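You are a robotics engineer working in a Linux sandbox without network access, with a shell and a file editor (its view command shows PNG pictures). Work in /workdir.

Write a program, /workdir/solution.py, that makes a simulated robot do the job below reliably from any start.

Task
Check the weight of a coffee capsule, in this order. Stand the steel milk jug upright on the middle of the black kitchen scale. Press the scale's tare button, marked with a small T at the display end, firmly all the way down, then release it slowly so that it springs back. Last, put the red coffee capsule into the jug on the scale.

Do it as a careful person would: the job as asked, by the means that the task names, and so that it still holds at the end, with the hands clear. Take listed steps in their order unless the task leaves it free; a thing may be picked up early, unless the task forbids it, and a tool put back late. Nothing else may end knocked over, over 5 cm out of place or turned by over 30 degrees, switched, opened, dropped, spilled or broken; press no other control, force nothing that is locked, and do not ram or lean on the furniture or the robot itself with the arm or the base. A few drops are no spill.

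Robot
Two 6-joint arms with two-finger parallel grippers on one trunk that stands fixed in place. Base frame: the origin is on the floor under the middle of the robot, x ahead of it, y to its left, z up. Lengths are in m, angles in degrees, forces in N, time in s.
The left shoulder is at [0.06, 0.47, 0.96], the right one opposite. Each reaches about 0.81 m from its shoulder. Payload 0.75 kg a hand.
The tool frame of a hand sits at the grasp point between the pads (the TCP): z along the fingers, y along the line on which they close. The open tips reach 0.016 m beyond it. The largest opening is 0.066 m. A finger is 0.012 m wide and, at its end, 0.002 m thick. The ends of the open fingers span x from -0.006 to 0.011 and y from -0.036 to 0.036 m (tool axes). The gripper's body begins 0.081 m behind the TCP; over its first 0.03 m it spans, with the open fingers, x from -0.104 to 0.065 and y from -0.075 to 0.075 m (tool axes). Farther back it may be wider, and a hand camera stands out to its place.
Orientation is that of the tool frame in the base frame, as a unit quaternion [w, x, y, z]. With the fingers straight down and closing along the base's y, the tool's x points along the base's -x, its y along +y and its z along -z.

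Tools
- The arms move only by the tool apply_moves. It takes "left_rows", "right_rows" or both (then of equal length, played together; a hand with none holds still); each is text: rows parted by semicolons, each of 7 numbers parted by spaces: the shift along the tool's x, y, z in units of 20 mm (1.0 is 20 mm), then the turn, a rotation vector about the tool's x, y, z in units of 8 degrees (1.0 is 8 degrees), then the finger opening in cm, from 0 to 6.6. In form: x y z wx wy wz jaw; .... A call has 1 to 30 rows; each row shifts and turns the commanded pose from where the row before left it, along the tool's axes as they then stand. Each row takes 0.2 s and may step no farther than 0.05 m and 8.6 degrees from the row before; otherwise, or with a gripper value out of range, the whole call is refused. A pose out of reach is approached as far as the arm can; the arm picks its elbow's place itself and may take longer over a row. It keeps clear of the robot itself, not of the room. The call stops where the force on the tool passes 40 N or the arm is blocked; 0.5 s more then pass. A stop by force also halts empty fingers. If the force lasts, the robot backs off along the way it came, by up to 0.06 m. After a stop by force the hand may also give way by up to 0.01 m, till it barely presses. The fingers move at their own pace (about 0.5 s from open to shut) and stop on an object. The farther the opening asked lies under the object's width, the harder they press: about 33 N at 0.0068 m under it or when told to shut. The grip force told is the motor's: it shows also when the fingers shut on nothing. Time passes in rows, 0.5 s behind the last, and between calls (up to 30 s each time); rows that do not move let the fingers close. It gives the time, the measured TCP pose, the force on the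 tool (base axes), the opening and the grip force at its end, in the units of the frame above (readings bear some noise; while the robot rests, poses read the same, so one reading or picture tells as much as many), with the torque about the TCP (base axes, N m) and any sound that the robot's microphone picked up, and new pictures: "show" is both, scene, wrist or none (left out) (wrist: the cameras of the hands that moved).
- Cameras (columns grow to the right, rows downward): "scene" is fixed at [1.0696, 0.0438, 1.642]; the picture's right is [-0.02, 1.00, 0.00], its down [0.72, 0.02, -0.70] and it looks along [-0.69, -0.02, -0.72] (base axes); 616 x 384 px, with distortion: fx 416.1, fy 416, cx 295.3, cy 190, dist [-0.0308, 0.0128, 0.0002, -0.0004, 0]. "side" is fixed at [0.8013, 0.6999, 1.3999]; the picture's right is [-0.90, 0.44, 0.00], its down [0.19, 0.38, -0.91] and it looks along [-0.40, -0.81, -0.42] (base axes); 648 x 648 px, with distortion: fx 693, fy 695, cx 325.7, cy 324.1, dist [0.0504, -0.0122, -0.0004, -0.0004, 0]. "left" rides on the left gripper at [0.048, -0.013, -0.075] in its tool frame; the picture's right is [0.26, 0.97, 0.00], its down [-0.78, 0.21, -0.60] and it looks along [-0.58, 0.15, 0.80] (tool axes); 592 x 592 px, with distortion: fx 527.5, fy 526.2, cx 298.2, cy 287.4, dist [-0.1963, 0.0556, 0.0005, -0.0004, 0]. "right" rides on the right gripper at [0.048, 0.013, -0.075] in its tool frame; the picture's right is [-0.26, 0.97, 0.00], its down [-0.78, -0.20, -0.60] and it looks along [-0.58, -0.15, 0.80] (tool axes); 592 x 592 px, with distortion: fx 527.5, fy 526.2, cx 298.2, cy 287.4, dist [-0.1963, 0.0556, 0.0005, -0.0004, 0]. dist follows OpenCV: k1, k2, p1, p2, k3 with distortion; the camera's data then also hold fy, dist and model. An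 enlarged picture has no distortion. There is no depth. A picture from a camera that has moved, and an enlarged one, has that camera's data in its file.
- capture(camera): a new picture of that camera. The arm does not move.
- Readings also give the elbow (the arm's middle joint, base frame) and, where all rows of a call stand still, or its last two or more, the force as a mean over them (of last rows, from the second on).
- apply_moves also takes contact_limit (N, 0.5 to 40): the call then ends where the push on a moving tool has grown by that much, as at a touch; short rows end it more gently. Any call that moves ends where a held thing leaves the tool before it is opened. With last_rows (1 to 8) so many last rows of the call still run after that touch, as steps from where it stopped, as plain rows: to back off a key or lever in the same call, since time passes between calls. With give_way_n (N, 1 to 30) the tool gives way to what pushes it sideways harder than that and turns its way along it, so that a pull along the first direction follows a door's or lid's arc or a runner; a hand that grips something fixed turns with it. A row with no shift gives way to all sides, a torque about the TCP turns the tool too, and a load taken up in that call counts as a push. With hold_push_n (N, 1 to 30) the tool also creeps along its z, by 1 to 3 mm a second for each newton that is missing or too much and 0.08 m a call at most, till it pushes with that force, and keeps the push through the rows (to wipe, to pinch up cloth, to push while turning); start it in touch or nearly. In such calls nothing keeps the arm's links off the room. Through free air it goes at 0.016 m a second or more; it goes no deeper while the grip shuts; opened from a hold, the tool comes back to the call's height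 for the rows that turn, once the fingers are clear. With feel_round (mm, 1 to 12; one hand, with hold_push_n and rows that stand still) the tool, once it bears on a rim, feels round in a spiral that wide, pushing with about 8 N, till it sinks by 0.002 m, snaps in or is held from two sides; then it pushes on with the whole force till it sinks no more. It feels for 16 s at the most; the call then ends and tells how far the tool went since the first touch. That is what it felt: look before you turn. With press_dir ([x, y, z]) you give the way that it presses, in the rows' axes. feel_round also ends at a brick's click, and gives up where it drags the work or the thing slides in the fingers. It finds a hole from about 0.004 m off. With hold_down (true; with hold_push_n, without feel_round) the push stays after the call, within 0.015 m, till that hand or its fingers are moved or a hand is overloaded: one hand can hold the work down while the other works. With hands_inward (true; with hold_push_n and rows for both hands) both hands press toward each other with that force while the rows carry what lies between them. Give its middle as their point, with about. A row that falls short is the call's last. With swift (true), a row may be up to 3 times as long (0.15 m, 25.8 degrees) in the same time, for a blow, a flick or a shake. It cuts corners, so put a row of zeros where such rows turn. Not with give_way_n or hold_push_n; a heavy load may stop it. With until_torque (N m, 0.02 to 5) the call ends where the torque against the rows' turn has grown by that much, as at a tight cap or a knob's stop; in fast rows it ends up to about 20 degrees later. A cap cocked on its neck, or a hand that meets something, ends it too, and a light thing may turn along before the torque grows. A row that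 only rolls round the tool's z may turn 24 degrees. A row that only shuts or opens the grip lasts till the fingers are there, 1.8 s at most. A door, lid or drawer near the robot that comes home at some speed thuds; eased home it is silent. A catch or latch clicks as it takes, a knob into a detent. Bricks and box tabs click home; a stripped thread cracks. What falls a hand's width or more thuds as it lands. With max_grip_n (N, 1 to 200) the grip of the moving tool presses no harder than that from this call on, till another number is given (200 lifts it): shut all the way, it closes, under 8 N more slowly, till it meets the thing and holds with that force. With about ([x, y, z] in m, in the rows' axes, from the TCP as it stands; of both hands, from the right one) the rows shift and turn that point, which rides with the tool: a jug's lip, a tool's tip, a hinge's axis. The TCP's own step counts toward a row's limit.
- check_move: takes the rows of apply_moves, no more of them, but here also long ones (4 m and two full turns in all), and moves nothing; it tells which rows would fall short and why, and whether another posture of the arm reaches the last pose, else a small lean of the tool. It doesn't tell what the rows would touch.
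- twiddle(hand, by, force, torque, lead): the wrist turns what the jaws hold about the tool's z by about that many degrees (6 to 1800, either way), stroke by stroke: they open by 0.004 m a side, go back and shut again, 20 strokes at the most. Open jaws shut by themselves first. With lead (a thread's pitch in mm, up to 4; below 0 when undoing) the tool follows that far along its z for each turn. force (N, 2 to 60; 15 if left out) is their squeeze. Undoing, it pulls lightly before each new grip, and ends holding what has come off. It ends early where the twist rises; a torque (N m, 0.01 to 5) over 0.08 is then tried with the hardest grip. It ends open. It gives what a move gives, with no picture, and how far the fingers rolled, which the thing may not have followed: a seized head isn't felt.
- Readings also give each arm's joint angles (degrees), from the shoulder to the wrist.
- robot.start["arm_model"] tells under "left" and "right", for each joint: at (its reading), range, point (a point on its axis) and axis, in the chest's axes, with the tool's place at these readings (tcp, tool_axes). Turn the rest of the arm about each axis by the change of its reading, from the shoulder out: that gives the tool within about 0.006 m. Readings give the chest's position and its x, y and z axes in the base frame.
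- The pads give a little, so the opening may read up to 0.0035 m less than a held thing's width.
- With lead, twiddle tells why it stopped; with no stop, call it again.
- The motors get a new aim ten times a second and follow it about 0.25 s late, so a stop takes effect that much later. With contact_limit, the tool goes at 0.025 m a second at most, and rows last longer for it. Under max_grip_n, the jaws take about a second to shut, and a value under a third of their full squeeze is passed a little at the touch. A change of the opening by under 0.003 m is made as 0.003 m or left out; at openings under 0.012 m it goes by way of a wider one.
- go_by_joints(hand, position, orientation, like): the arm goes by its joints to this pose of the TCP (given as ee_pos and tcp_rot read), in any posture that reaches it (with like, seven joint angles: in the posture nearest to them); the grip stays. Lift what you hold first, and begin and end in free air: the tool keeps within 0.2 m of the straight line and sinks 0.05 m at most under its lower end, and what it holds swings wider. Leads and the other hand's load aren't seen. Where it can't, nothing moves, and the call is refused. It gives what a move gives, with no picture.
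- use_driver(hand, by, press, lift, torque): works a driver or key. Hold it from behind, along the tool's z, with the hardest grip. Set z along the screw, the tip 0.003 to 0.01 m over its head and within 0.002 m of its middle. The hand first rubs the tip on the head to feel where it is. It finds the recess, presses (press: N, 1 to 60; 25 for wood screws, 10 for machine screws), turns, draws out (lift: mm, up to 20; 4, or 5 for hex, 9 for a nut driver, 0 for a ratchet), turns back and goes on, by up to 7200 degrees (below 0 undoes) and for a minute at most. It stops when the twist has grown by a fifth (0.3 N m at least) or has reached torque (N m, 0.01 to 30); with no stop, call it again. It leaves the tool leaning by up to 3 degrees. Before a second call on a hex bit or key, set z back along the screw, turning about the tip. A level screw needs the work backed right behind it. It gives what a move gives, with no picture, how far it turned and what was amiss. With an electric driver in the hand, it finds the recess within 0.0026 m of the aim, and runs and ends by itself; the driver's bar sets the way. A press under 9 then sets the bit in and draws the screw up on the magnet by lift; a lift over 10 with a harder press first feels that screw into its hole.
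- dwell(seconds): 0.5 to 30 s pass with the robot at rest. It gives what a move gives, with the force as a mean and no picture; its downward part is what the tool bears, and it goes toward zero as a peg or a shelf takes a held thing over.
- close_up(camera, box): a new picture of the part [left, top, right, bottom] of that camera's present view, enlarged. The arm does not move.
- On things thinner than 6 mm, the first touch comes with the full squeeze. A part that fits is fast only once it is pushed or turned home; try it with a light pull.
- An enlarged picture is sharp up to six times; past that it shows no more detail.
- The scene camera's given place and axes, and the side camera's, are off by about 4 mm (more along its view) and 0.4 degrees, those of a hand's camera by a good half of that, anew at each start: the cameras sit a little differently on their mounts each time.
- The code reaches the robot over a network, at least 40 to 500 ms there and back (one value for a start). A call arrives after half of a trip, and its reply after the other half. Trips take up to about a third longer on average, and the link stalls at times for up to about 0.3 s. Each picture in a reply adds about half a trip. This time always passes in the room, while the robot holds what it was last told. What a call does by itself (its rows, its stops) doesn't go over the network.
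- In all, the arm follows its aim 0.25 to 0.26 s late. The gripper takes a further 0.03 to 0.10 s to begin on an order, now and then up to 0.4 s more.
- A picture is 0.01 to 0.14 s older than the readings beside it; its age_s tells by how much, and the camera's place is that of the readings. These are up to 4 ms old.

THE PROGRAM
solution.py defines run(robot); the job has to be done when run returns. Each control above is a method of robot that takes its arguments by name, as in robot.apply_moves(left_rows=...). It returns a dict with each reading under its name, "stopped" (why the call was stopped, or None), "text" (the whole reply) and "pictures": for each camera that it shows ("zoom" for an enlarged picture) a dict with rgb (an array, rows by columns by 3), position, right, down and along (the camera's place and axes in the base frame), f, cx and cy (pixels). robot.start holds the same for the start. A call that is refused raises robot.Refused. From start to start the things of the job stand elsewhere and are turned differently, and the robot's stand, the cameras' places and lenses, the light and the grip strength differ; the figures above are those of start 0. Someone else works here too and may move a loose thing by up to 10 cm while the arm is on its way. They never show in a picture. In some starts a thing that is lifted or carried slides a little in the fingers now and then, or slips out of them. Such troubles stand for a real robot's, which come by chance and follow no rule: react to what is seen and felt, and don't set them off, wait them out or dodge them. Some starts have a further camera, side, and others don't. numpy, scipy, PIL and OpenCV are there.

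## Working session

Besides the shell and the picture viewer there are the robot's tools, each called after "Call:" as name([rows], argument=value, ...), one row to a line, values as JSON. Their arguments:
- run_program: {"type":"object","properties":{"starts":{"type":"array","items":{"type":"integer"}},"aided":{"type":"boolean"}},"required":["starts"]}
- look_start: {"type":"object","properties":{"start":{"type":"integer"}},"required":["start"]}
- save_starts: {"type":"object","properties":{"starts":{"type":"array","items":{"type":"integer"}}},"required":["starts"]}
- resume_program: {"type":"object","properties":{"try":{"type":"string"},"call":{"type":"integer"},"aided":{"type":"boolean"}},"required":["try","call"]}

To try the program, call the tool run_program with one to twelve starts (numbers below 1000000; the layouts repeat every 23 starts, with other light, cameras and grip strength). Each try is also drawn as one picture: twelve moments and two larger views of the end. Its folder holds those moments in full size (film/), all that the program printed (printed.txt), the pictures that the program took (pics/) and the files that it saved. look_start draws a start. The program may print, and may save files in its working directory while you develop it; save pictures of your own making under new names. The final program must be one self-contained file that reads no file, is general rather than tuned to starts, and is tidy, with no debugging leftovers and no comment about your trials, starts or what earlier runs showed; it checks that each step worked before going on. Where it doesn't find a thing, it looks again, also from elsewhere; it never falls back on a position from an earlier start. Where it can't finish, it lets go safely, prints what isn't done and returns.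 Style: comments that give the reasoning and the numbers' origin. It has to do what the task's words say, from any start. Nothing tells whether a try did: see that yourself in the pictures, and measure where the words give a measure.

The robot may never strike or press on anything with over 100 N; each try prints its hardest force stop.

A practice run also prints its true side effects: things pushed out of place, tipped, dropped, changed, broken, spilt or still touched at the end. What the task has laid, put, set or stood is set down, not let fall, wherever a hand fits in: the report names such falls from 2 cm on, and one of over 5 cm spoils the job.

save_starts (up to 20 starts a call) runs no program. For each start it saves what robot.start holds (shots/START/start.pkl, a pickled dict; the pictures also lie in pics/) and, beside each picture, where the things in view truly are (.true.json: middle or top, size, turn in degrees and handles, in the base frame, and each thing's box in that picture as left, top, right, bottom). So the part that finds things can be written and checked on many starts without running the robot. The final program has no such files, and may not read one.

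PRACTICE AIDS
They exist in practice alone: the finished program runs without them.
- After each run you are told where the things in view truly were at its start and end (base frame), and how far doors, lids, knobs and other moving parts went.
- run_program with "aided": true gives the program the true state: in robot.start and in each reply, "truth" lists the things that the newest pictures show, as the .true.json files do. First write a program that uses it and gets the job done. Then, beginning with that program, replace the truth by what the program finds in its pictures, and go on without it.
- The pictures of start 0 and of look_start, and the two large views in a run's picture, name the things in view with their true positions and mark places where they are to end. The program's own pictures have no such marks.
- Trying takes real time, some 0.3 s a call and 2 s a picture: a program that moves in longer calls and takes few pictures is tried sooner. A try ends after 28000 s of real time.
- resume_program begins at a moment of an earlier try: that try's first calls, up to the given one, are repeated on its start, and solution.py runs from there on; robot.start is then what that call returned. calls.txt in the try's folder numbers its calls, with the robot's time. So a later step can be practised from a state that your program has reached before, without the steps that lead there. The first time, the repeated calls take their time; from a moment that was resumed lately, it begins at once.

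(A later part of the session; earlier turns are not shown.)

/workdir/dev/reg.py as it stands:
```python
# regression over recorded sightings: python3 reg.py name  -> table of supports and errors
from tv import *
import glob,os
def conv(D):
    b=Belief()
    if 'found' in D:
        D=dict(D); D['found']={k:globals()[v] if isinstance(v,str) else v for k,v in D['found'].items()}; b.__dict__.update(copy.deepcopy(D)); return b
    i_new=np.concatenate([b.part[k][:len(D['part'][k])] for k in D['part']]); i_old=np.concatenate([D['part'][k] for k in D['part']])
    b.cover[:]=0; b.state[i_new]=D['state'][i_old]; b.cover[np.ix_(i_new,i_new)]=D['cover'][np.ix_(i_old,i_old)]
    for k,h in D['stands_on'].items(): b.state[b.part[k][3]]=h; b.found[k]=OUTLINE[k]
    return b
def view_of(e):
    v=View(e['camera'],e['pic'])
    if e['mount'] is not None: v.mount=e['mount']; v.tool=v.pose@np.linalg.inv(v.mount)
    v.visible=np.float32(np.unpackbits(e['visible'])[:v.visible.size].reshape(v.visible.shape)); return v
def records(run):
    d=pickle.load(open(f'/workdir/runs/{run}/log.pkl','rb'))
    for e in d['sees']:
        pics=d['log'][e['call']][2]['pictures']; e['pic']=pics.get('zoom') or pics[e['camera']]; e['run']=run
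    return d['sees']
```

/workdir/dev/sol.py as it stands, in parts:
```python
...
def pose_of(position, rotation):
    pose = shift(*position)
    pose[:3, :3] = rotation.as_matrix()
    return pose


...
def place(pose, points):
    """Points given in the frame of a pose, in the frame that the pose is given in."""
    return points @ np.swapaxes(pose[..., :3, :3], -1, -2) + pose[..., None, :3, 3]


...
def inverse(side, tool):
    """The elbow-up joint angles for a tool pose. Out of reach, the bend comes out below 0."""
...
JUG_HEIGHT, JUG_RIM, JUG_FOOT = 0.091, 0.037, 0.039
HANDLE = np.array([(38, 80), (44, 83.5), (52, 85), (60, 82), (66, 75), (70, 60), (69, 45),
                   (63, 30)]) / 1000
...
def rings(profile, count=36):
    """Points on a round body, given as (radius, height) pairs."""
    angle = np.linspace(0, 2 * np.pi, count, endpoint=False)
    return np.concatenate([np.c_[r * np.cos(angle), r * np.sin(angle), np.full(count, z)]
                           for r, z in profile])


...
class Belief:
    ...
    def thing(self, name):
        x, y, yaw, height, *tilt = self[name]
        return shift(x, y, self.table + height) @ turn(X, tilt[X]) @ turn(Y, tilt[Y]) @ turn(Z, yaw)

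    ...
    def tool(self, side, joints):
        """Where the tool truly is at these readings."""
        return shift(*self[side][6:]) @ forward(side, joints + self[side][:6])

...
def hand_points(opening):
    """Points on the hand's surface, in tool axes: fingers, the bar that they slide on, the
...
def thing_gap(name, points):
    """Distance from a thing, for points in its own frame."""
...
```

```bash
cd /workdir && grep -n -E "TROUBLE|STOP|SOUND|PLAN |PLAN_|GRASP|TARE" runs/030_start228/debug.txt | cut -c1-170; echo; grep -A45 "GRASP.*capsule" runs/030_start228/debug.txt | cut -c1-190 | tail -n +1 | head -90
```

```text
4:PLAN #10 jug c2.6 left lean40 bend47 roll-1 gap 49 -> [628.7  95.2 916.6] yaw -60
10:PLAN #14 jug c2.7 left lean40 bend44 roll-4 gap 49 -> [632.2  92.9 919.1] yaw -60
15:GRASP #20 jug opening 5.7
27:TARE off [-0.8  3.1] true [-0.  5.]
28:PLAN_PRESS #33 lean30 bend45 roll-3
33:  SOUND 39 click
42:PLAN #50 capsule c5.9 right lean50 bend36 roll62 gap 9 -> [440.   -5.  902.3] yaw -15
49:PLAN #54 capsule c5.0 right lean50 bend34 roll64 gap 12 -> [440.   -5.  902.9] yaw -15
53:GRASP #59 capsule opening 26.2
61:PLAN #69 capsule c0.7 left lean20 bend43 roll-11 gap 19 -> jug
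66:PLAN #73 capsule c0.3 left lean20 bend44 roll-11 gap 19 -> jug
71:GRASP #79 capsule opening 26.2
73:PLAN_DROP #80 lean50 bend43 roll-3
98:PLAN_PUSH #106 True off [-69.4  22.9] alpha 139
109:TARE off [-1.7  1.9] true [-0.3  2.8]
110:PLAN_PRESS #118 lean30 bend44 roll-3
116:  SOUND 125 click
125:PLAN #136 capsule c14.4 left lean50 bend39 roll-12 gap -13 -> jug
128:TROUBLE the capsule is not where it was thought to be
155:TROUBLE the capsule is nowhere to be seen
183:TROUBLE the capsule is nowhere to be seen
211:TROUBLE the capsule is nowhere to be seen
239:TROUBLE the capsule is nowhere to be seen
267:TROUBLE the capsule is nowhere to be seen
295:TROUBLE the capsule is nowhere to be seen

GRASP #59 capsule opening 26.2
  #60 t122 right to [632. -82. 962.] miss [-0.7  0.6 -6.6] bend 33 open 26.2 F [8.1, 7.4, -4.7]
  #61 t126 right to [441.  -8. 960.] miss [-0.8 -2.9  3.3] bend 45 open 26.2 F [-1.7, -4.2, 2.6]
  #62 t128 right to [440. -10. 922.] miss [-1.8  0.3 -1.7] bend 44 open 26.2 F [-9.0, -21.9, -1.5]
  #63 t130 right to [440. -11. 903.] miss [1.7 2.  4.1] bend 44 open 26.2 F [-6.9, -13.6, 3.4]
  #65 t133 right to [405.   1. 937.] miss [ 0.1 -0.4 -0.4] bend 44 open 46.2 F [0.7, 0.5, -7.3]
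  #66 t135 right to [ 401.   -8. 1063.] miss [-0.6  1.6  1. ] bend 43 open 46.2 F [0.9, 2.4, -6.1]
  #67 t140 right to [ 297. -463. 1150.] miss [-0.7 -1.4  3.2] bend 77 open 46.2 F [10.1, 0.7, 6.8]
PLAN #69 capsule c0.7 left lean20 bend43 roll-11 gap 19 -> jug
  #70 t145 left to [ 546.  143. 1057.] miss [ 0.9 -1.7 -2.3] bend 48 open 65.9 F [-18.0, 12.9, -8.2]
 #71 SEE left jug there 0.76/1.0  chg [ 0.  -0.  -0.1] err [ 3.4 -6.4  0.4] (0.963, 0) table 902.7
  #72 t148 left to [403.  41. 969.] miss [ 1.7 -0.9 -0.2] bend 47 open 65.9 F [-16.2, 18.6, -6.9]
 #73 SEE left capsule there 0.88/1.0  chg [1.  1.6 0.2] err [  4.   -4.4 -14.8] (0.913, 0) table 902.8
PLAN #73 capsule c0.3 left lean20 bend44 roll-11 gap 19 -> jug
  #74 t150 left to [431.  20. 953.] miss [-0.1 -3.4  0.1] bend 43 open 65.9 F [-11.2, 13.7, -2.2]
 #75 SEE left capsule there 0.90/1.0  chg [-0.1  0.   0.2] err [  3.9  -4.3 -14.6] (0.913, 0) table 902.9
  #77 t154 left to [442.   8. 906.] miss [5.5 1.7 5.3] bend 44 open 45.9 F [2.4, -5.1, 7.6]
  #78 t155 left to [442.   8. 906.] miss [-0.7  1.4  0.5] bend 44 open 45.9 F [-9.4, 14.9, -1.4]
GRASP #79 capsule opening 26.2
  #80 t160 left to [444.   6. 961.] miss [ 3.2  1.8 -7.8] bend 44 open 26.2 F [6.7, -9.1, -5.2]
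PLAN_DROP #80 lean50 bend43 roll-3
  #81 t161 left to [ 442.   14. 1058.] miss [ 1.3 -0.1 -5.8] bend 44 open 26.2 F [-0.6, 2.1, -9.5]
  #82 t164 left to [ 629.  100. 1058.] miss [-0.4  1.2  5.7] bend 44 open 26.2 F [2.0, -2.1, 6.0]
 #83 SEE scene jug None 0.00/0.0 0.16/1.0 0.19/0.8 ..125 max 0.66/0.5  chg [0. 0. 0.] err [ 73.8 -25.8   0.4] (0.963, 0) table 902.9
  #84 t170 left to [ 632.   98. 1033.] miss [-0.6  1.  -1.1] bend 44 open 26.2 F [-14.6, 11.2, -4.6]
  #85 t172 left to [634.  97. 998.] miss [-0.7  0.4  1.6] bend 43 open 26.2 F [-10.6, 8.3, -0.9]
  #87 t175 left to [ 627.  100. 1058.] miss [0.3 0.3 0.7] bend 44 open 34.0 F [4.5, -1.8, -5.2]
  #88 t176 left to [ 628.  101. 1059.] miss [0.4 0.4 1. ] bend 43 open 34.0 F [-2.6, 2.5, -9.1]
  #89 t180 left to [ 465.  132. 1014.] miss [-1.9 -2.5 -0.1] bend 38 open 34.0 F [-11.1, 10.1, -3.9]
 #91 SEE left scale there 0.58/0.7 0.58/0.7 0.64/0.4 ..9 max 0.64/0.4  chg [ 0.  -0.1  0. ] err [ 4.9 -5.6 -0.3]  table 902.9
READ_DISPLAY #91 weight
  #92 t184 left to [ 545.  143. 1057.] miss [-2.8 -1.1  2.3] bend 49 open 65.9 F [21.5, -15.9, 9.3]
 #93 SEE left jug None 0.04/1.0 0.31/0.8 0.09/0.7 ..148 max 0.74/0.6  chg [0. 0. 0.] err [ 73.8 -25.8   0.4] (0.963, 0) table 902.9
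  #94 t196 left to [ 461.  183. 1134.] miss [-1.  -3.7  2.2] bend 52 open 65.9 F [15.6, -10.8, 9.4]
 #95 SEE left jug moved 0.09/1.0 0.75/1.0 0.26/1.0 ..29 max 0.75/1.0 jug_o z18 tilt0 chg [-67.9  19.1  -0. ] err [ 5.9 -6.7  0.4] (0.963, 0) table 902.0
  #96 t201 left to [ 487.  160. 1073.] miss [-0.1  0.4 -5.2] bend 50 open 65.9 F [-17.7, 11.5, -8.9]
 #97 SEE left jug there 0.75/1.0  chg [ 0.5 -0.6 -0.2] err [ 6.4 -7.3  0.2] (0.963, 0) table 901.4
 #97 SEE left capsule None   chg [0. 0. 0.] err [-210.9  -84.8  -14.6] (0.931, 0) table 901.4
  #98 t205 left to [ 290.  475. 1148.] miss [-2.5 -3.1  0.8] bend 78 open 65.9 F [11.4, -1.2, 8.3]
 #100 SEE scene capsule moved 0.89/1.0 capsu z18 tilt0 chg [216.1  77.1  14.9] err [ 5.2 -7.7  0.3] (0.931, 0) table 901.5
 #102 SEE scene capsule there 0.89/1.0  chg [-0.  -0.  -0.1] err [ 5.2 -7.7  0.2] (0.931, 0) table 901.6
  #103 t211 left to [ 487.  159. 1073.] miss [ 1.4  3.1 -5.2] bend 50 open 65.9 F [-17.1, 12.2, -9.6]
 #104 SEE left jug there 0.77/1.0  chg [ 0.  -0.1 -0.1] err [ 6.4 -7.3  0.2] (0.963, 0) table 901.3
  #105 t213 left to [ 452.  177. 1088.] miss [ 0.8  1.  -4.7] bend 44 open 65.9 F [-15.8, 13.6, -12.5]
 #106 SEE left scale there 0.94/0.7  chg [ 0.  0. -0.] err [ 5.4 -6.2 -0.3]  table 901.4
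PLAN_PUSH #106 True off [-69.4  22.9] alpha 139
  #107 t218 left to [480. 151. 993.] miss [ 0.4 -2.3  0.9] bend 91 open 65.9 F [0.3, -0.5, 3.9]
 #108 SEE scene jug there 0.66/1.0  chg [-0.5  1.   0.1] err [ 5.4 -6.4  0.3] (0.963, 0) table 901.5
  #110 t222 left to [481. 151. 940.] miss [ 1.7  0.3 -1. ] bend 92 open 55.9 F [-0.1, -3.4, 4.8]
  #111 t227 left to [605. 108. 937.] miss [0.9 1.9 2.9] bend 54 open 56.2 F [-19.9, 16.4, -2.2]
  #113 t232 left to [481. 151. 940.] miss [-0.4 -2.2 -2.1] bend 92 open 65.9 F [13.4, -13.0, -2.2]
  #114 t234 left to [ 473.  156. 1065.] miss [-0.8 -1.  -4.1] bend 92 open 65.9 F [9.7, -8.8, -1.0]
  #115 t236 left to [ 547.  139. 1056.] miss [0.3 2.1 1.5] bend 49 open 65.9 F [-19.1, 12.0, -9.8]
 #116 SEE left jug there 0.76/1.0  chg [-1.8  1.8  0.6] err [ 3.8 -7.3 -0.2] (0.963, 0) table 901.4
  #117 t239 left to [ 453.  177. 1088.] miss [1.2 0.3 2.4] bend 43 open 65.9 F [0.2, 2.5, -10.2]
 #118 SEE left scale there 0.95/0.9  chg [ 0.  0. -0.] err [ 5.5 -6.4 -0.4]  table 901.4
TARE off [-1.7  1.9] true [-0.3  2.8]
PLAN_PRESS #118 lean30 bend44 roll-3
  #119 t242 left to [530.  41. 971.] miss [ 0.3 -2.4 -1.5] bend 42 open 65.9 F [-2.9, 3.3, 3.4]
 #120 SEE left scale None 1.00/0.2 0.09/0.4 0.88/0.1 ..6 max 1.00/0.2  chg [0. 0. 0.] err [ 5.5 -6.4 -0.4]  table 901.4
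 #121 SEE scene scale there 0.73/0.7 0.76/0.7 0.34/0.9 ..10 max 0.76/0.7  chg [-0.1  0.1  0. ] err [ 5.4 -6.3 -0.3]  table 901.3
  #123 t248 left to [530.  41. 925.] miss [0.2 3.4 0.4] bend 43 open 0.0 F [-7.4, 6.1, 0.3]
  #124 t249 left to [530.  41. 925.] miss [ 0.2  0.1 -1.1] bend 44 open 0.0 F [-6.9, 6.9, 2.0]
  SOUND 125 click
```

View /workdir/runs/030_start228/film.png

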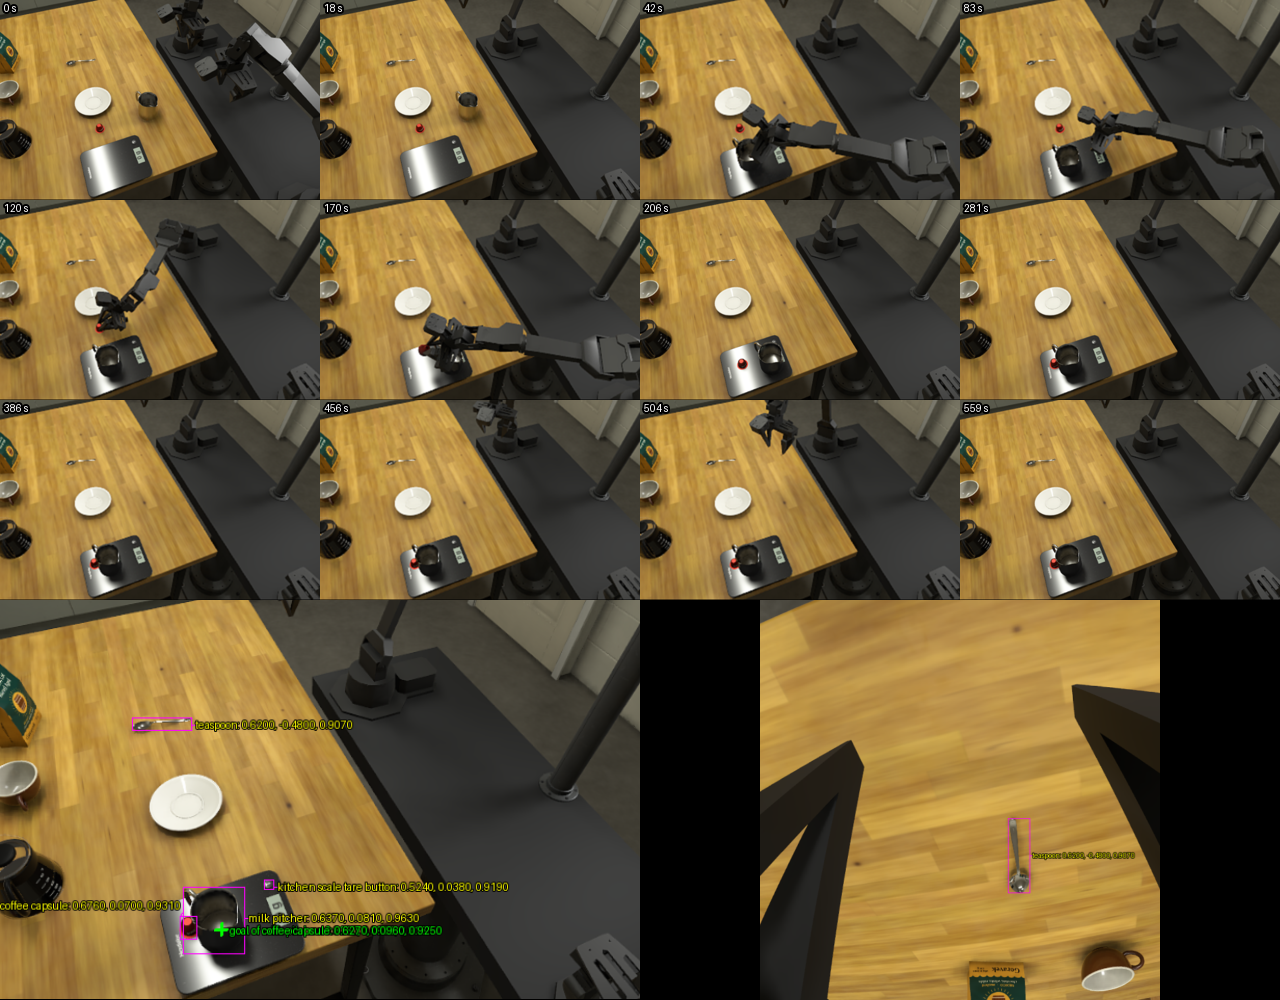

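```bash
cd /workdir && cat > dev/tr.py <<'E'
import pickle,sys,numpy as np
d=pickle.load(open(sys.argv[1]+'/log.pkl','rb')); last={}
for i,(n,kw,rep) in enumerate(d['log']):
    for t in rep.get('truth',[]):
        if t['name'] in ('milk pitcher','coffee capsule'):
            v=(tuple(np.round(t['centre'],3)),round(t['tilt']),round(t.get('yaw',0)))
            if last.get(t['name'])!=v: print(i,n,t['name'],[float(x) for x in v[0]],v[1:]); last[t['name']]=v
E
python3 dev/tr.py runs/030_start219; echo; python3 dev/tr.py runs/030_start225; echo; sed -n 1,75p runs/030_start225/debug.txt | cut -c1-170
```

```text
0 start milk pitcher [0.459, -0.115, 0.945] (0, 146)
0 start coffee capsule [0.506, 0.001, 0.913] (0, 61)
17 apply_moves milk pitcher [0.457, -0.118, 0.947] (3, 144)
18 apply_moves milk pitcher [0.41, -0.155, 0.952] (17, 140)
19 apply_moves milk pitcher [0.431, -0.148, 0.945] (0, 141)
34 apply_moves milk pitcher [0.431, -0.15, 0.947] (3, 138)
35 apply_moves milk pitcher [0.428, -0.152, 1.003] (9, 139)
36 apply_moves milk pitcher [0.355, -0.046, 1.006] (8, 133)
37 apply_moves milk pitcher [0.362, -0.043, 0.964] (4, 133)
38 apply_moves milk pitcher [0.361, -0.042, 0.947] (3, 133)
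39 apply_moves milk pitcher [0.364, -0.041, 0.945] (0, 131)
54 apply_moves milk pitcher [0.359, -0.043, 0.946] (1, 134)
55 apply_moves milk pitcher [0.358, -0.039, 0.985] (5, 134)
56 apply_moves milk pitcher [0.46, -0.038, 0.945] (0, 148)
56 apply_moves coffee capsule [0.767, -0.017, 0.913] (0, -176)
73 apply_moves milk pitcher [0.456, -0.04, 0.946] (1, 151)
74 apply_moves milk pitcher [0.455, -0.042, 0.986] (6, 151)
75 apply_moves milk pitcher [0.671, 0.188, 0.997] (5, 153)
76 apply_moves milk pitcher [0.676, 0.19, 0.975] (4, 153)
77 apply_moves milk pitcher [0.681, 0.19, 0.965] (4, 153)
79 apply_moves milk pitcher [0.681, 0.187, 0.963] (0, 154)
80 apply_moves milk pitcher [0.68, 0.188, 0.963] (0, 155)

0 start milk pitcher [0.329, -0.097, 0.945] (0, -92)
0 start coffee capsule [0.392, 0.057, 0.913] (0, -122)
19 apply_moves milk pitcher [0.329, -0.096, 0.946] (0, -90)
20 apply_moves milk pitcher [0.324, -0.094, 0.997] (5, -90)
21 apply_moves milk pitcher [0.382, 0.044, 0.949] (18, -110)
21 apply_moves coffee capsule [0.446, 0.082, 0.913] (0, -145)
38 apply_moves milk pitcher [0.379, 0.043, 0.949] (18, -111)
39 apply_moves milk pitcher [0.376, 0.045, 1.004] (12, -113)
40 apply_moves milk pitcher [0.472, 0.164, 1.004] (6, -79)
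41 apply_moves milk pitcher [0.479, 0.166, 0.982] (4, -78)
42 apply_moves milk pitcher [0.479, 0.167, 0.965] (2, -78)
44 apply_moves milk pitcher [0.479, 0.166, 0.963] (0, -78)
74 apply_moves milk pitcher [0.481, 0.165, 0.963] (0, -73)
77 apply_moves milk pitcher [0.481, 0.164, 0.965] (1, -73)
79 apply_moves milk pitcher [0.481, 0.161, 0.966] (4, -73)
79 apply_moves coffee capsule [0.446, 0.081, 0.913] (0, -145)
80 apply_moves milk pitcher [0.481, 0.161, 0.966] (3, -73)
80 apply_moves coffee capsule [0.447, 0.081, 0.913] (0, -145)
81 apply_moves milk pitcher [0.481, 0.165, 0.963] (0, -73)
81 apply_moves coffee capsule [0.447, 0.081, 0.913] (0, -146)
92 apply_moves milk pitcher [0.482, 0.165, 0.963] (0, -71)
95 apply_moves milk pitcher [0.483, 0.165, 0.963] (0, -71)
96 apply_moves milk pitcher [0.483, 0.163, 0.964] (4, -72)
97 apply_moves milk pitcher [0.483, 0.163, 0.964] (3, -72)
98 apply_moves milk pitcher [0.483, 0.164, 0.964] (2, -72)
99 apply_moves milk pitcher [0.483, 0.164, 0.964] (3, -72)
100 apply_moves milk pitcher [0.482, 0.167, 0.963] (0, -71)
111 apply_moves milk pitcher [0.483, 0.167, 0.963] (0, -70)
115 apply_moves milk pitcher [0.483, 0.164, 0.964] (3, -70)
116 apply_moves milk pitcher [0.483, 0.164, 0.964] (4, -71)
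117 apply_moves milk pitcher [0.483, 0.165, 0.964] (3, -71)
118 apply_moves milk pitcher [0.484, 0.164, 0.964] (4, -70)
119 apply_moves milk pitcher [0.482, 0.168, 0.963] (0, -71)
131 apply_moves milk pitcher [0.483, 0.166, 0.964] (3, -71)
132 apply_moves milk pitcher [0.483, 0.165, 0.964] (4, -72)
133 apply_moves milk pitcher [0.483, 0.166, 0.964] (3, -72)
134 apply_moves milk pitcher [0.483, 0.166, 0.964] (3, -71)
135 apply_moves milk pitcher [0.481, 0.169, 0.963] (0, -71)
147 apply_moves milk pitcher [0.481, 0.169, 0.964] (1, -71)
148 apply_moves milk pitcher [0.48, 0.169, 0.964] (1, -71)
149 apply_moves milk pitcher [0.481, 0.169, 0.965] (1, -71)
150 apply_moves milk pitcher [0.477, 0.178, 0.967] (17, -74)
151 apply_moves milk pitcher [0.474, 0.193, 0.963] (0, -75)
151 apply_moves coffee capsule [0.444, 0.081, 0.913] (1, -146)
152 apply_moves coffee capsule [0.446, 0.088, 0.961] (41, -151)
153 apply_moves coffee capsule [0.438, 0.096, 1.063] (51, -152)
154 apply_moves coffee capsule [0.462, 0.193, 1.046] (41, -116)
155 close_up coffee capsule [0.462, 0.193, 1.046] (41, -115)
156 apply_moves coffee capsule [0.457, 0.198, 1.073] (44, -116)
157 apply_moves coffee capsule [0.445, 0.081, 0.953] (39, -151)
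158 apply_moves coffee capsule [0.445, 0.082, 0.921] (11, -150)
159 apply_moves coffee capsule [0.443, 0.083, 0.913] (0, -151)
160 apply_moves coffee capsule [0.443, 0.082, 0.913] (0, -151)
161 apply_moves milk pitcher [0.474, 0.194, 0.963] (0, -76)
173 apply_moves milk pitcher [0.476, 0.164, 0.963] (0, -75)
201 apply_moves milk pitcher [0.481, 0.163, 0.963] (0, -68)
202 capture milk pitcher [0.481, 0.163, 0.963] (0, -67)
205 apply_moves milk pitcher [0.482, 0.16, 0.964] (4, -68)
206 apply_moves milk pitcher [0.482, 0.161, 0.964] (2, -68)
207 apply_moves milk pitcher [0.482, 0.161, 0.964] (3, -68)
208 apply_moves milk pitcher [0.481, 0.162, 0.964] (2, -68)
209 apply_moves milk pitcher [0.481, 0.164, 0.963] (0, -68)
223 apply_moves milk pitcher [0.481, 0.163, 0.964] (1, -68)
225 apply_moves milk pitcher [0.481, 0.163, 0.964] (2, -68)
226 apply_moves milk pitcher [0.481, 0.163, 0.964] (1, -69)
227 apply_moves milk pitcher [0.473, 0.179, 0.963] (0, -70)
227 apply_moves coffee capsule [0.443, 0.082, 0.914] (1, -150)
228 apply_moves coffee capsule [0.446, 0.081, 0.958] (20, -150)
229 apply_moves coffee capsule [0.44, 0.087, 1.056] (30, -150)
230 apply_moves coffee capsule [0.465, 0.185, 1.047] (26, -115)
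231 close_up coffee capsule [0.465, 0.185, 1.047] (26, -114)
232 apply_moves coffee capsule [0.461, 0.19, 1.076] (29, -115)
233 apply_moves coffee capsule [0.442, 0.08, 0.967] (20, -151)
234 apply_moves coffee capsule [0.446, 0.082, 0.928] (17, -149)
235 apply_moves coffee capsule [0.445, 0.082, 0.913] (0, -150)
251 apply_moves coffee capsule [0.444, 0.082, 0.913] (0, -151)
252 apply_moves coffee capsule [0.448, 0.081, 0.969] (14, -151)
253 apply_moves coffee capsule [0.442, 0.087, 1.059] (23, -152)
254 apply_moves coffee capsule [0.459, 0.201, 1.053] (16, -96)
256 apply_moves coffee capsule [0.465, 0.198, 1.027] (13, -95)
257 apply_moves coffee capsule [0.468, 0.196, 0.994] (9, -95)
258 apply_moves coffee capsule [0.468, 0.193, 0.936] (107, -127)

 #4 SEE scene scale moved 0.97/1.0 0.46/1.0 0.34/1.0 ..4 max 0.97/1.0 scale z0 tilt0 chg [449.7 183.1   0. ] err [-4.3  3.1  0. ]  table 898.8
 #6 SEE scene jug moved 0.67/1.0 0.24/1.0 0.11/1.0 ..27 max 0.67/1.0 jug_o z0 tilt0 chg [324.6 -79.8 -94.3] err [-5.  -0.3 -2.3] (0.945, 0) table 898.4
 #8 SEE scene capsule moved 0.69/1.0 0.10/1.0 0.00/0.0 ..21 max 0.71/1.0 capsu z0 tilt0 chg [388.6  58.6   4.7] err [-3.4  1.6  4.7] (0.913, 0) table 898.7
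PLAN #10 jug c0.7 left lean25 bend45 roll34 gap 48 -> [468.6 183.2 916.7] yaw -75
  #11 t27 left to [ 332.  238. 1122.] miss [-0.9  0.8  3. ] bend 61 open 66.0 F [-11.5, 9.7, -11.1]
SEE_FINGERS #12 left True [-2.8  3.2  0.1]
 #12 SEE left scale there 0.53/0.9 0.78/0.9 0.37/1.0 ..10 max 0.78/0.9  chg [ 0.9 -2.8  0.1] err [-2.5  0.4  0.1]  table 899.5
  #13 t32 left to [ 286.  -19. 1067.] miss [-0.4 -0.7  1.4] bend 44 open 66.0 F [-8.7, 19.6, -9.0]
 #14 SEE left jug there 0.70/1.0  chg [0.6 1.3 0.3] err [-2.9 -1.6 -1.9] (0.945, 0) table 900.1
PLAN #14 jug c0.4 left lean25 bend44 roll22 gap 48 -> [469.7 181.4 918.1] yaw -75
  #15 t35 left to [ 294.  -68. 1015.] miss [ 3.4 -2.3  4.9] bend 43 open 66.0 F [-4.2, 8.1, 0.1]
 #16 SEE left jug there 0.80/0.9  chg [-0.   1.   0.4] err [-2.9 -0.7 -1.5] (0.945, 0) table 900.7
  #18 t39 left to [295. -88. 970.] miss [ 0.7  0.4 -0.1] bend 45 open 36.0 F [1.4, -0.6, 5.9]
GRASP #19 jug opening 4.0
  #20 t42 left to [ 294.  -85. 1025.] miss [-2.2  0.8 -6.8] bend 45 open 4.0 F [5.3, -9.3, -4.0]
  STOP 21 stopped in row 13 (left hand): the held thing left the tool; the commanded pose is now the measured one
  #22 t47 left to [ 439.  167. 1024.] miss [-55.8 -95.5   0.3] bend 72 open 0.0 F [12.6, -13.7, 4.7]
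TROUBLE the left arm stopped in row 13 (left hand): the held thing left the tool; the commanded pose is now the measured one
  #23 t49 left to [ 379.   76. 1060.] miss [-0.7  0.6  1.3] bend 72 open 0.0 F [8.2, -9.4, 0.2]
  #24 t53 left to [ 303.  474. 1149.] miss [0.2 0.7 2.4] bend 77 open 0.0 F [12.9, -0.7, 8.6]
 #26 SEE scene jug moved 0.17/1.0 0.13/1.0 0.17/1.0 ..123 max 0.75/1.0 jug_o z15 tilt18 chg [ 63.9 153.1 -16.9] err [ 2.7 12.5 -0.4] (0.949, 18) table 900.7
PLAN #28 jug c0.9 left lean13 bend52 roll51 gap 57 -> [470.  182.3 918.7] yaw -75
  #29 t70 left to [ 338.  238. 1122.] miss [-0.6 -1.  -3.2] bend 61 open 0.0 F [-11.8, 11.4, -9.8]
 #31 SEE left scale there 0.77/0.9 0.77/0.9 0.34/0.9 ..9 max 0.77/0.9  chg [ 0.1 -0.4  0. ] err [-1.8  1.9  0. ]  table 901.4
  #32 t75 left to [ 351.  107. 1098.] miss [ 0.1  1.8 -0.6] bend 40 open 65.6 F [-13.4, 16.3, -11.3]
 #33 SEE left jug there 0.72/1.0  chg [-5.6  1.3  0.7] err [-3.  13.5  0.3] (0.949, 18) table 901.0
PLAN #33 jug c0.4 left lean7 bend52 roll37 gap 52 -> [469.7 182.2 919. ] yaw -75
  #34 t78 left to [ 354.   54. 1026.] miss [-3.   0.3 -1.2] bend 44 open 65.6 F [2.4, -3.8, 6.7]
 #35 SEE left jug there 0.64/0.7 0.24/0.9 0.09/0.7 ..147 max 0.64/0.7  chg [ 0.2  0.  -0.1] err [-2.8 13.6  0.1] (0.949, 18) table 900.8
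  #37 t90 left to [353.  48. 976.] miss [ 0.2  0.  -0.8] bend 52 open 35.6 F [2.8, -2.6, 6.7]
GRASP #38 jug opening 3.6
  #39 t94 left to [ 350.   52. 1031.] miss [-0.1  0.2 -3.8] bend 52 open 3.2 F [10.7, -16.6, 1.7]
  #40 t97 left to [ 442.  161. 1026.] miss [-0.4 -0.6 -0.9] bend 79 open 3.2 F [16.3, -11.4, 2.7]
  #41 t99 left to [ 447.  163. 1004.] miss [ 1.4 -0.7 -0.2] bend 78 open 3.2 F [-13.8, 9.1, -5.2]
  #42 t101 left to [449. 162. 984.] miss [1.  0.4 3.2] bend 79 open 3.2 F [1.5, -1.9, 10.7]
 #43 SEE scene scale there 0.92/0.7  chg [-0.   0.2  0. ] err [-2.2  2.4  0. ]  table 900.7
  #45 t106 left to [ 438.  180. 1026.] miss [0.6 0.5 5.9] bend 76 open 36.0 F [0.6, -0.4, -8.4]
  #46 t107 left to [ 435.  183. 1057.] miss [0.5 0.6 4. ] bend 76 open 36.0 F [6.8, -3.4, -1.1]
  #47 t109 left to [ 422.  204. 1101.] miss [ 1.1 -0.7 -0.6] bend 45 open 36.0 F [-15.8, 12.3, -12.6]
 #49 SEE left jug there 0.69/1.0  chg [ 2.8  0.8 -2.4] err [-2.8 -0.1  0.6] (0.963, 0) table 901.0
  #50 t113 left to [ 338.  237. 1122.] miss [1.6 2.3 0.4] bend 60 open 66.0 F [12.6, -9.7, 8.6]
 #51 SEE left scale there 0.71/0.8 0.71/0.8 0.43/0.6 ..9 max 0.71/0.8  chg [ 0.  -0.2  0. ] err [-2.5  1.6  0. ]  table 901.2
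TARE off [2.7 1.3] true [3.4 3.1]
PLAN_PRESS #51 lean10 bend79 roll-33
  #52 t117 left to [372. 124. 976.] miss [ 0.6 -1.4 -1.2] bend 79 open 66.0 F [1.2, -1.3, 6.4]
 #53 SEE left scale there 0.89/0.3  chg [ 0.6 -1.1  0. ] err [-1.9  0.5  0.1]  table 899.9
  #55 t121 left to [373. 123. 929.] miss [-0.5 -1.4  2.1] bend 78 open 0.0 F [-10.3, 13.7, -3.6]
  #56 t122 left to [373. 123. 929.] miss [-0.8  0.3 -0.8] bend 79 open 0.0 F [3.7, -5.3, 4.9]
  SOUND 57 click
  #57 t125 left to [369. 127. 905.] miss [ 3.8 -2.9 14.7] bend 79 open 0.0 F [1.3, -4.0, 20.0]
  #59 t136 left to [373. 123. 929.] miss [-1.6  0.1 -3.8] bend 79 open 0.0 F [9.4, -9.8, -3.0]
  #60 t138 left to [ 365.  131. 1063.] miss [-1.8  0.1 -2.2] bend 79 open 0.0 F [6.9, -9.7, -0.2]
  #61 t140 left to [ 324.  206. 1024.] miss [ 0.2 -2.1 -0.2] bend 79 open 0.0 F [-7.2, 7.2, -3.6]
 #63 SEE left scale there 0.76/0.7 0.76/0.7 0.51/0.6 ..9 max 0.76/0.7  chg [ 0. -0. -0.] err [-1.8  0.4  0.1]  table 900.2
READ_DISPLAY #63 zero
  #64 t145 left to [ 319.  209. 1056.] miss [-0.3  0.3  0.6] bend 79 open 66.0 F [0.8, -3.2, -6.4]
  #65 t148 left to [ 303.  474. 1150.] miss [-0.4 -1.1 -0.7] bend 77 open 66.0 F [1.5, 0.2, -8.5]
PLAN #67 capsule c3.4 left lean5 bend50 roll68 gap 3 -> jug
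  #68 t152 left to [ 425.  204. 1102.] miss [ 0.2 -0.8 -0. ] bend 43 open 66.0 F [-15.4, 12.6, -11.2]
 #69 SEE left jug there 0.68/1.0  chg [-0.2  0.  -0. ] err [-2.7 -0.9  0.8] (0.963, 0) table 900.3
  #70 t156 left to [366.  77. 981.] miss [-0.1 -0.4 -2.9] bend 48 open 66.0 F [-2.8, 3.7, 2.5]
 #71 SEE left capsule moved 0.00/0.0 0.86/0.6 0.00/0.0 capsu z0 tilt0 chg [55.2 24.3 -2.6] err [-0.5 -0.9  0.9] (0.913, 0) table 900.3
  #72 t160 left to [409.  83. 978.] miss [0.9 1.4 1.1] bend 46 open 66.0 F [-16.1, 17.9, -7.8]
 #73 SEE left capsule there 0.69/1.0  chg [-0.1 -0.1 -0.8] err [-0.6 -1.   0.1] (0.913, 0) table 900.2
PLAN #73 capsule c5.2 left lean5 bend45 roll26 gap -2 -> jug
  #74 t163 left to [447.  85. 957.] miss [ 0.5 -0.1  1. ] bend 38 open 66.0 F [-20.3, 18.6, -6.3]
 #75 SEE left capsule there 0.67/1.0  chg [-0.1 -0.2 -0.5] err [-0.6 -1.1 -0.4] (0.913, 0) table 900.1
  #77 t167 left to [448.  80. 908.] miss [ 1.3  0.3 10. ] bend 44 open 45.2 F [11.4, -11.1, 19.2]
  #78 t168 left to [448.  80. 908.] miss [1.4 0.2 9.8] bend 44 open 45.2 F [6.1, -5.7, 21.4]
  #79 t169 left to [448.  80. 908.] miss [ 1.7 -0.5  9.2] bend 45 open 45.2 F [-4.2, 2.4, 18.4]
  #80 t170 left to [448.  80. 908.] miss [ 1.8 -0.6  9.2] bend 45 open 45.2 F [-5.0, 2.9, 23.0]
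TROUBLE something holds the left hand back
  #81 t173 left to [ 444.   85. 1061.] miss [-0.6  1.5 -3. ] bend 46 open 46.0 F [18.1, -19.0, 9.0]
  #82 t177 left to [ 302.  473. 1150.] miss [ 2.6 -0.3  2.2] bend 77 open 46.0 F [11.9, -0.5, 9.7]
PLAN #84 capsule c5.7 left lean5 bend45 roll27 gap -2 -> jug
```

```bash
cd /workdir && grep -B16 -A6 "TROUBLE" runs/030_start218/debug.txt | cut -c1-170;  python3 dev/tr.py runs/030_start218
```

```text
PLAN #91 capsule c2.9 left lean45 bend26 roll-14 gap 11 -> jug
  #92 t206 left to [498. -73. 952.] miss [ 4.4  1.8 -6.6] bend 43 open 65.6 F [19.8, -26.7, 0.1]
 #93 SEE left capsule there 0.67/1.0  chg [-0.6 -0.   0.2] err [-2.5  3.6 -4.1] (0.913, 0) table 896.1
  #95 t210 left to [522. -98. 918.] miss [ 0.9  3.2 -1.5] bend 27 open 45.6 F [-19.4, 24.0, -0.9]
  #96 t211 left to [522. -98. 918.] miss [ 0.2 -1.2  0.9] bend 26 open 45.6 F [-22.1, 27.2, -1.1]
GRASP #97 capsule opening 25.8
  #98 t216 left to [523. -99. 973.] miss [ 2.   2.  -5.7] bend 26 open 26.5 F [22.7, -30.6, 1.1]
PLAN_DROP #98 lean25 bend42 roll-1
  STOP 99 stopped in row 4 (left hand): the force on the tool passed its limit at 40 N (the readings are from after the stop); the commanded pose is now the measured one
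  #100 t219 left to [ 520.  -91. 1069.] miss [  2.1  -2.6 -36.1] bend 27 open 11.6 F [16.1, -19.8, 6.8]
  STOP 101 stopped in row 3 (left hand): the force on the tool passed its limit at 40 N (the readings are from after the stop); the commanded pose is now the measured one
  #102 t222 left to [ 520.  -91. 1069.] miss [-2.6  0.3  2. ] bend 27 open 0.0 F [15.5, -18.8, 7.6]
  #103 t223 left to [ 520.  -91. 1069.] miss [-3.2  1.   0.4] bend 27 open 0.0 F [-21.5, 28.4, -11.0]
  #104 t225 left to [ 518.   83. 1064.] miss [0.6 1.4 0.2] bend 44 open 0.0 F [21.2, -17.7, 7.8]
 #105 SEE scene jug there 0.59/0.9 0.61/0.9 0.28/1.0 ..148 max 0.73/0.9  chg [0.1 0.6 0.1] err [-1.5  4.6 -0.1] (0.963, 0) table 896.2
  #106 t234 left to [ 521.   81. 1039.] miss [-1.3  0.6 -2.5] bend 43 open 0.0 F [-17.3, 14.8, -8.3]
TROUBLE the capsule is not in the fingers
  #107 t235 left to [ 516.   84. 1068.] miss [-0.6 -0.5  1.1] bend 43 open 0.0 F [14.0, -9.6, 1.1]
  #108 t238 left to [ 370.  105. 1027.] miss [-1.4  1.6  0.2] bend 50 open 0.0 F [2.9, -2.3, 5.9]
 #110 SEE left scale there 0.83/0.7 0.85/0.7 0.50/0.6 ..6 max 0.85/0.7  chg [ 0.2 -0.   0. ] err [-1.5  4.   0.3]  table 896.0
READ_DISPLAY #110 zero
  #111 t245 left to [ 302.  461. 1153.] miss [-2.4 -0.5  3.6] bend 77 open 66.0 F [11.9, -2.0, 10.3]
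 #113 SEE scene capsule moved 0.90/1.0 0.12/1.0 0.00/0.0 capsu z0 tilt0 chg [ 23.2 -20.3   3.7] err [-2.4  3.3 -0.3] (0.913, 0) table 896.0
0 start milk pitcher [0.299, -0.134, 0.945] (0, 124)
0 start coffee capsule [0.519, -0.098, 0.913] (0, 15)
21 apply_moves milk pitcher [0.301, -0.134, 0.946] (1, 125)
22 apply_moves milk pitcher [0.302, -0.131, 0.989] (5, 124)
23 apply_moves milk pitcher [0.522, 0.096, 0.993] (7, 120)
24 apply_moves milk pitcher [0.52, 0.093, 0.975] (5, 120)
25 apply_moves milk pitcher [0.519, 0.091, 0.965] (3, 120)
27 apply_moves milk pitcher [0.521, 0.091, 0.963] (0, 119)
35 apply_moves milk pitcher [0.491, 0.097, 0.963] (0, 120)
64 apply_moves milk pitcher [0.514, 0.096, 0.963] (0, 121)
97 apply_moves coffee capsule [0.518, -0.1, 0.913] (0, 15)
98 apply_moves coffee capsule [0.519, -0.096, 0.932] (12, 14)
99 apply_moves coffee capsule [0.542, -0.118, 0.913] (0, -5)
122 apply_moves coffee capsule [0.538, -0.117, 0.913] (0, -5)
123 apply_moves coffee capsule [0.542, -0.118, 0.97] (5, -6)
124 apply_moves coffee capsule [0.516, -0.08, 0.972] (6, -35)
125 apply_moves coffee capsule [0.515, -0.08, 0.935] (3, -35)
126 apply_moves coffee capsule [0.517, -0.081, 0.915] (1, -36)
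127 apply_moves coffee capsule [0.516, -0.082, 0.913] (0, -36)
142 apply_moves coffee capsule [0.517, -0.082, 0.914] (1, -36)
143 apply_moves coffee capsule [0.515, -0.084, 0.964] (4, -35)
144 apply_moves coffee capsule [0.51, -0.078, 1.07] (13, -35)
145 apply_moves coffee capsule [0.518, 0.086, 1.062] (14, -32)
146 close_up coffee capsule [0.516, 0.087, 1.06] (15, -32)
147 apply_moves coffee capsule [0.519, 0.084, 1.032] (17, -32)
148 apply_moves coffee capsule [0.523, 0.08, 1.002] (20, -32)
149 apply_moves coffee capsule [0.514, 0.088, 0.936] (107, 112)
```

```bash
cd /workdir && cat > dev/slips.py <<'E'
import pickle,sys,glob,numpy as np,re
for r in sorted(glob.glob('runs/0[23]*_start*')):
    if r[5:8] in ('027',) or int(r[5:8])<int(sys.argv[1]): continue
    try: d=pickle.load(open(r+'/log.pkl','rb'))
    except Exception: continue
    log=d['log']; prev={}
    for i,(n,kw,rep) in enumerate(log):
        for s in 'left','right':
            if s+'_opening' not in rep: continue
            o=rep[s+'_opening']; rows=kw.get(s+'_rows')
            jaw=float(rows.split()[-1]) if rows else None
            p=prev.get(s)
            if p and p[1]==0 and p[0]>0.0012 and o<0.0012 and jaw in (0,None):
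                name='milk pitcher' if p[0]<0.011 else 'coffee capsule'
                after=None
                for m,k2,r2 in log[i+1:]:
                    t=[t for t in r2.get('truth',[]) if t['name']==name]
                    if t: after=t[0]; break
                h=np.array(rep[s+'_ee_pos']); h0=np.array(p[2])
                print(r[5:],i,s,name[:4],'hand',np.round(h0,2),'->',np.round(h,2),'lands',None if after is None else (np.round(after['centre'],3),round(after['tilt'])), 'stop' if rep.get('stopped') else '')
            prev[s]=(o,jaw if jaw is not None else (p[1] if p else 6.6),rep[s+'_ee_pos'])
E
python3 dev/slips.py 20; ls -d runs/02[0-68]_* runs/030* | wc -l
```

```text
020_start25 21 right milk hand [ 0.41 -0.17  0.99] -> [ 0.4  -0.17  1.04] lands (array([ 0.386, -0.169,  0.945]), 0) 
020_start25 61 left milk hand [ 0.37 -0.01  0.99] -> [ 0.36 -0.    1.05] lands (array([ 0.361, -0.03 ,  0.945]), 0) stop
021_start46 23 left milk hand [ 0.39 -0.13  0.99] -> [ 0.39 -0.12  1.04] lands (array([ 0.391, -0.146,  0.945]), 0) stop
022_start48 49 left milk hand [ 0.41 -0.09  0.99] -> [ 0.41 -0.09  1.04] lands (array([ 0.433, -0.098,  0.945]), 0) stop
022_start48 134 left coff hand [ 0.42 -0.05  0.98] -> [ 0.42 -0.04  1.07] lands (array([ 0.438, -0.059,  0.913]), 0) stop
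022_start48 158 left milk hand [ 0.44 -0.04  1.07] -> [ 0.44 -0.04  1.07] lands (array([0.625, 0.011, 0.963]), 0) 
022_start59 63 left coff hand [0.5  0.03 0.98] -> [0.49 0.04 1.08] lands (array([0.506, 0.026, 0.913]), 0) stop
022_start63 48 left milk hand [ 0.38 -0.09  0.98] -> [ 0.38 -0.09  1.03] lands (array([ 0.384, -0.11 ,  0.945]), 0) stop
022_start63 67 left milk hand [ 0.4  -0.06  1.03] -> [0.48 0.03 1.04] lands (array([ 0.494, -0.01 ,  0.945]), 0) stop
022_start63 125 left coff hand [ 0.39 -0.01  0.97] -> [ 0.39 -0.01  0.97] lands (array([ 0.382, -0.012,  0.913]), 0) 
023_start68 77 left milk hand [ 0.52 -0.07  0.97] -> [ 0.52 -0.07  0.97] lands (array([0.505, 0.097, 0.963]), 0) 
023_start77 51 left milk hand [ 0.37 -0.04  1.03] -> [0.46 0.02 1.04] lands (array([ 0.422, -0.008,  0.945]), 0) stop
023_start80 20 left milk hand [ 0.34 -0.13  0.99] -> [ 0.33 -0.12  1.04] lands (array([ 0.344, -0.123,  0.945]), 0) stop
024_start101 91 left milk hand [ 0.3  -0.01  1.08] -> [ 0.3  -0.01  1.08] lands (array([0.505, 0.065, 0.963]), 0) 
024_start102 21 left milk hand [0.37 0.04 1.04] -> [0.37 0.04 1.04] lands (array([0.374, 0.087, 0.945]), 0) stop
024_start104 47 left milk hand [ 0.37 -0.04  0.99] -> [ 0.37 -0.03  1.04] lands (array([ 0.377, -0.014,  0.945]), 0) stop
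024_start111 31 left milk hand [0.49 0.05 1.04] -> [0.49 0.05 1.04] lands (array([0.538, 0.08 , 0.945]), 0) stop
024_start111 91 left coff hand [0.6  0.21 1.09] -> [0.6  0.21 1.09] lands (array([0.704, 0.306, 0.914]), 107) 
025_start114 21 left milk hand [ 0.32 -0.13  0.99] -> [ 0.31 -0.13  1.03] lands (array([ 0.281, -0.156,  0.945]), 0) stop
025_start114 51 left milk hand [ 0.3  -0.12  1.04] -> [ 0.39 -0.    1.04] lands (array([ 0.34 , -0.062,  0.945]), 0) stop
025_start117 101 right coff hand [ 0.66 -0.11  0.93] -> [ 0.66 -0.11  0.97] lands (array([ 0.661, -0.109,  0.913]), 0) stop
025_start117 142 left coff hand [ 0.46 -0.1   0.92] -> [ 0.46 -0.1   0.97] lands (array([ 0.446, -0.107,  0.913]), 0) stop
025_start119 21 left milk hand [0.38 0.03 1.04] -> [0.45 0.09 1.05] lands (array([0.421, 0.027, 0.945]), 0) stop
026_start125 73 left coff hand [0.57 0.06 1.07] -> [0.57 0.11 1.08] lands (array([0.579, 0.039, 0.913]), 180) stop
026_start132 48 left milk hand [ 0.47 -0.04  1.03] -> [0.52 0.1  1.04] lands (array([0.508, 0.001, 0.949]), 23) stop
028_start132 20 right milk hand [ 0.34 -0.17  1.05] -> [ 0.4  -0.09  1.05] lands (array([ 0.373, -0.089,  0.945]), 0) stop
030_start218 101 left coff hand [ 0.52 -0.09  1.04] -> [ 0.51 -0.08  1.08] lands (array([ 0.542, -0.118,  0.913]), 0) stop
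030_start219 18 right milk hand [ 0.44 -0.15  0.98] -> [ 0.44 -0.15  1.03] lands (array([ 0.431, -0.148,  0.945]), 0) 
030_start219 56 left milk hand [ 0.35 -0.07  1.03] -> [0.48 0.02 1.05] lands (array([ 0.46 , -0.038,  0.945]), 0) stop
030_start225 21 left milk hand [ 0.29 -0.08  1.03] -> [0.38 0.07 1.04] lands (array([0.382, 0.044, 0.949]), 18) stop
108
```

```bash
cd /workdir && cat dev/rs.py | head -40; ls runs/030_start225/film
```

```text
# replay SEE calls: python3 dev/rs.py out cols size run:call[,call] ...
from reg import *
if __name__=='__main__':
    ims=[]
    for a in sys.argv[4:]:
        run,calls=a.split(':'); R=records(run)
        for c in map(int,calls.split(',')):
            for e in R:
                if e['call']==c:
                    v,b=view_of(e),conv(e['pre']); FITS.clear(); r=b.see(v,e['name'],e['centre'],e['span']); print(run,c,e['name'],e['ok'],'now',r,FITS[:6])
                    im=draw(v,b,[e['name']]); cv2.putText(im,f'{run} {c} {r}',(10,25),0,.8,(0,255,255),2); ims.append(im)
    mont(ims,int(sys.argv[2]),int(sys.argv[3]),sys.argv[1])
00_0s.png
01_27s.png
02_60s.png
03_89s.png
04_132s.png
05_177s.png
06_226s.png
07_292s.png
08_399s.png
09_450s.png
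10_505s.png
11_551s.png
```

```bash
cd /workdir && cat dev/reg.py | head -50; cat > dev/c1.py <<'E'
from reg import *
d=pickle.load(open('runs/030_start225/log.pkl','rb'))
R=records('030_start225')
e=[e for e in R if e['call']==75][-1]; b=conv(e['post'])
rep=d['log'][79][2]; w,x,y,z=rep['left_tcp_rot']; tool=pose_of(rep['left_ee_pos'],Rotation.from_quat([x,y,z,w]))
T=b.tool('left',inverse('left',tool)); J=b.thing('jug')
print('tool',np.round(T,3)); 
rel=np.linalg.inv(T)@J
hp=np.c_[HANDLE[:,0],0*HANDLE[:,0],HANDLE[:,1]]
print('handle in tool',np.round(place(rel,hp)*1000)); 
rim=rings([(JUG_RIM,JUG_HEIGHT)],12); print('rim in tool',np.round(place(rel,rim)*1000))
P=hand_points(.046); g=thing_gap('jug',place(np.linalg.inv(rel),P)); i=np.argsort(g)[:4]; print(np.round(P[i]*1000),np.round(g[i]*1000))
E
PYTHONPATH=$PYTHONPATH:dev python3 dev/c1.py
```

```text
# regression over recorded sightings: python3 reg.py name  -> table of supports and errors
from tv import *
import glob,os
def conv(D):
    b=Belief()
    if 'found' in D:
        D=dict(D); D['found']={k:globals()[v] if isinstance(v,str) else v for k,v in D['found'].items()}; b.__dict__.update(copy.deepcopy(D)); return b
    i_new=np.concatenate([b.part[k][:len(D['part'][k])] for k in D['part']]); i_old=np.concatenate([D['part'][k] for k in D['part']])
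    b.cover[:]=0; b.state[i_new]=D['state'][i_old]; b.cover[np.ix_(i_new,i_new)]=D['cover'][np.ix_(i_old,i_old)]
    for k,h in D['stands_on'].items(): b.state[b.part[k][3]]=h; b.found[k]=OUTLINE[k]
    return b
def view_of(e):
    v=View(e['camera'],e['pic'])
    if e['mount'] is not None: v.mount=e['mount']; v.tool=v.pose@np.linalg.inv(v.mount)
    v.visible=np.float32(np.unpackbits(e['visible'])[:v.visible.size].reshape(v.visible.shape)); return v
def records(run):
    d=pickle.load(open(f'/workdir/runs/{run}/log.pkl','rb'))
    for e in d['sees']:
        pics=d['log'][e['call']][2]['pictures']; e['pic']=pics.get('zoom') or pics[e['camera']]; e['run']=run
    return d['sees']
tool [[-0.33  0.94  0.04  0.45]
 [ 0.94  0.34 -0.09  0.08]
 [-0.1   0.01 -0.99  0.93]
 [ 0.    0.    0.    1.  ]]
handle in tool [[ 45.  55. -68.]
 [ 39.  54. -71.]
 [ 31.  53. -72.]
 [ 23.  52. -68.]
 [ 18.  52. -61.]
 [ 15.  51. -46.]
 [ 18.  51. -31.]
 [ 25.  51. -16.]]
rim in tool [[ 45.  55. -80.]
 [ 48.  74. -80.]
 [ 59.  89. -81.]
 [ 77.  97. -82.]
 [ 96.  94. -84.]
 [111.  82. -86.]
 [118.  64. -87.]
 [115.  45. -87.]
 [104.  30. -86.]
 [ 86.  23. -84.]
 [ 67.  26. -82.]
 [ 52.  38. -80.]]
[[ 23.  55. -55.]
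 [ 19.  46. -35.]
 [ 68.  24. -85.]
 [ 35.  50. -81.]] [-2.  0.  3.  3.]
```

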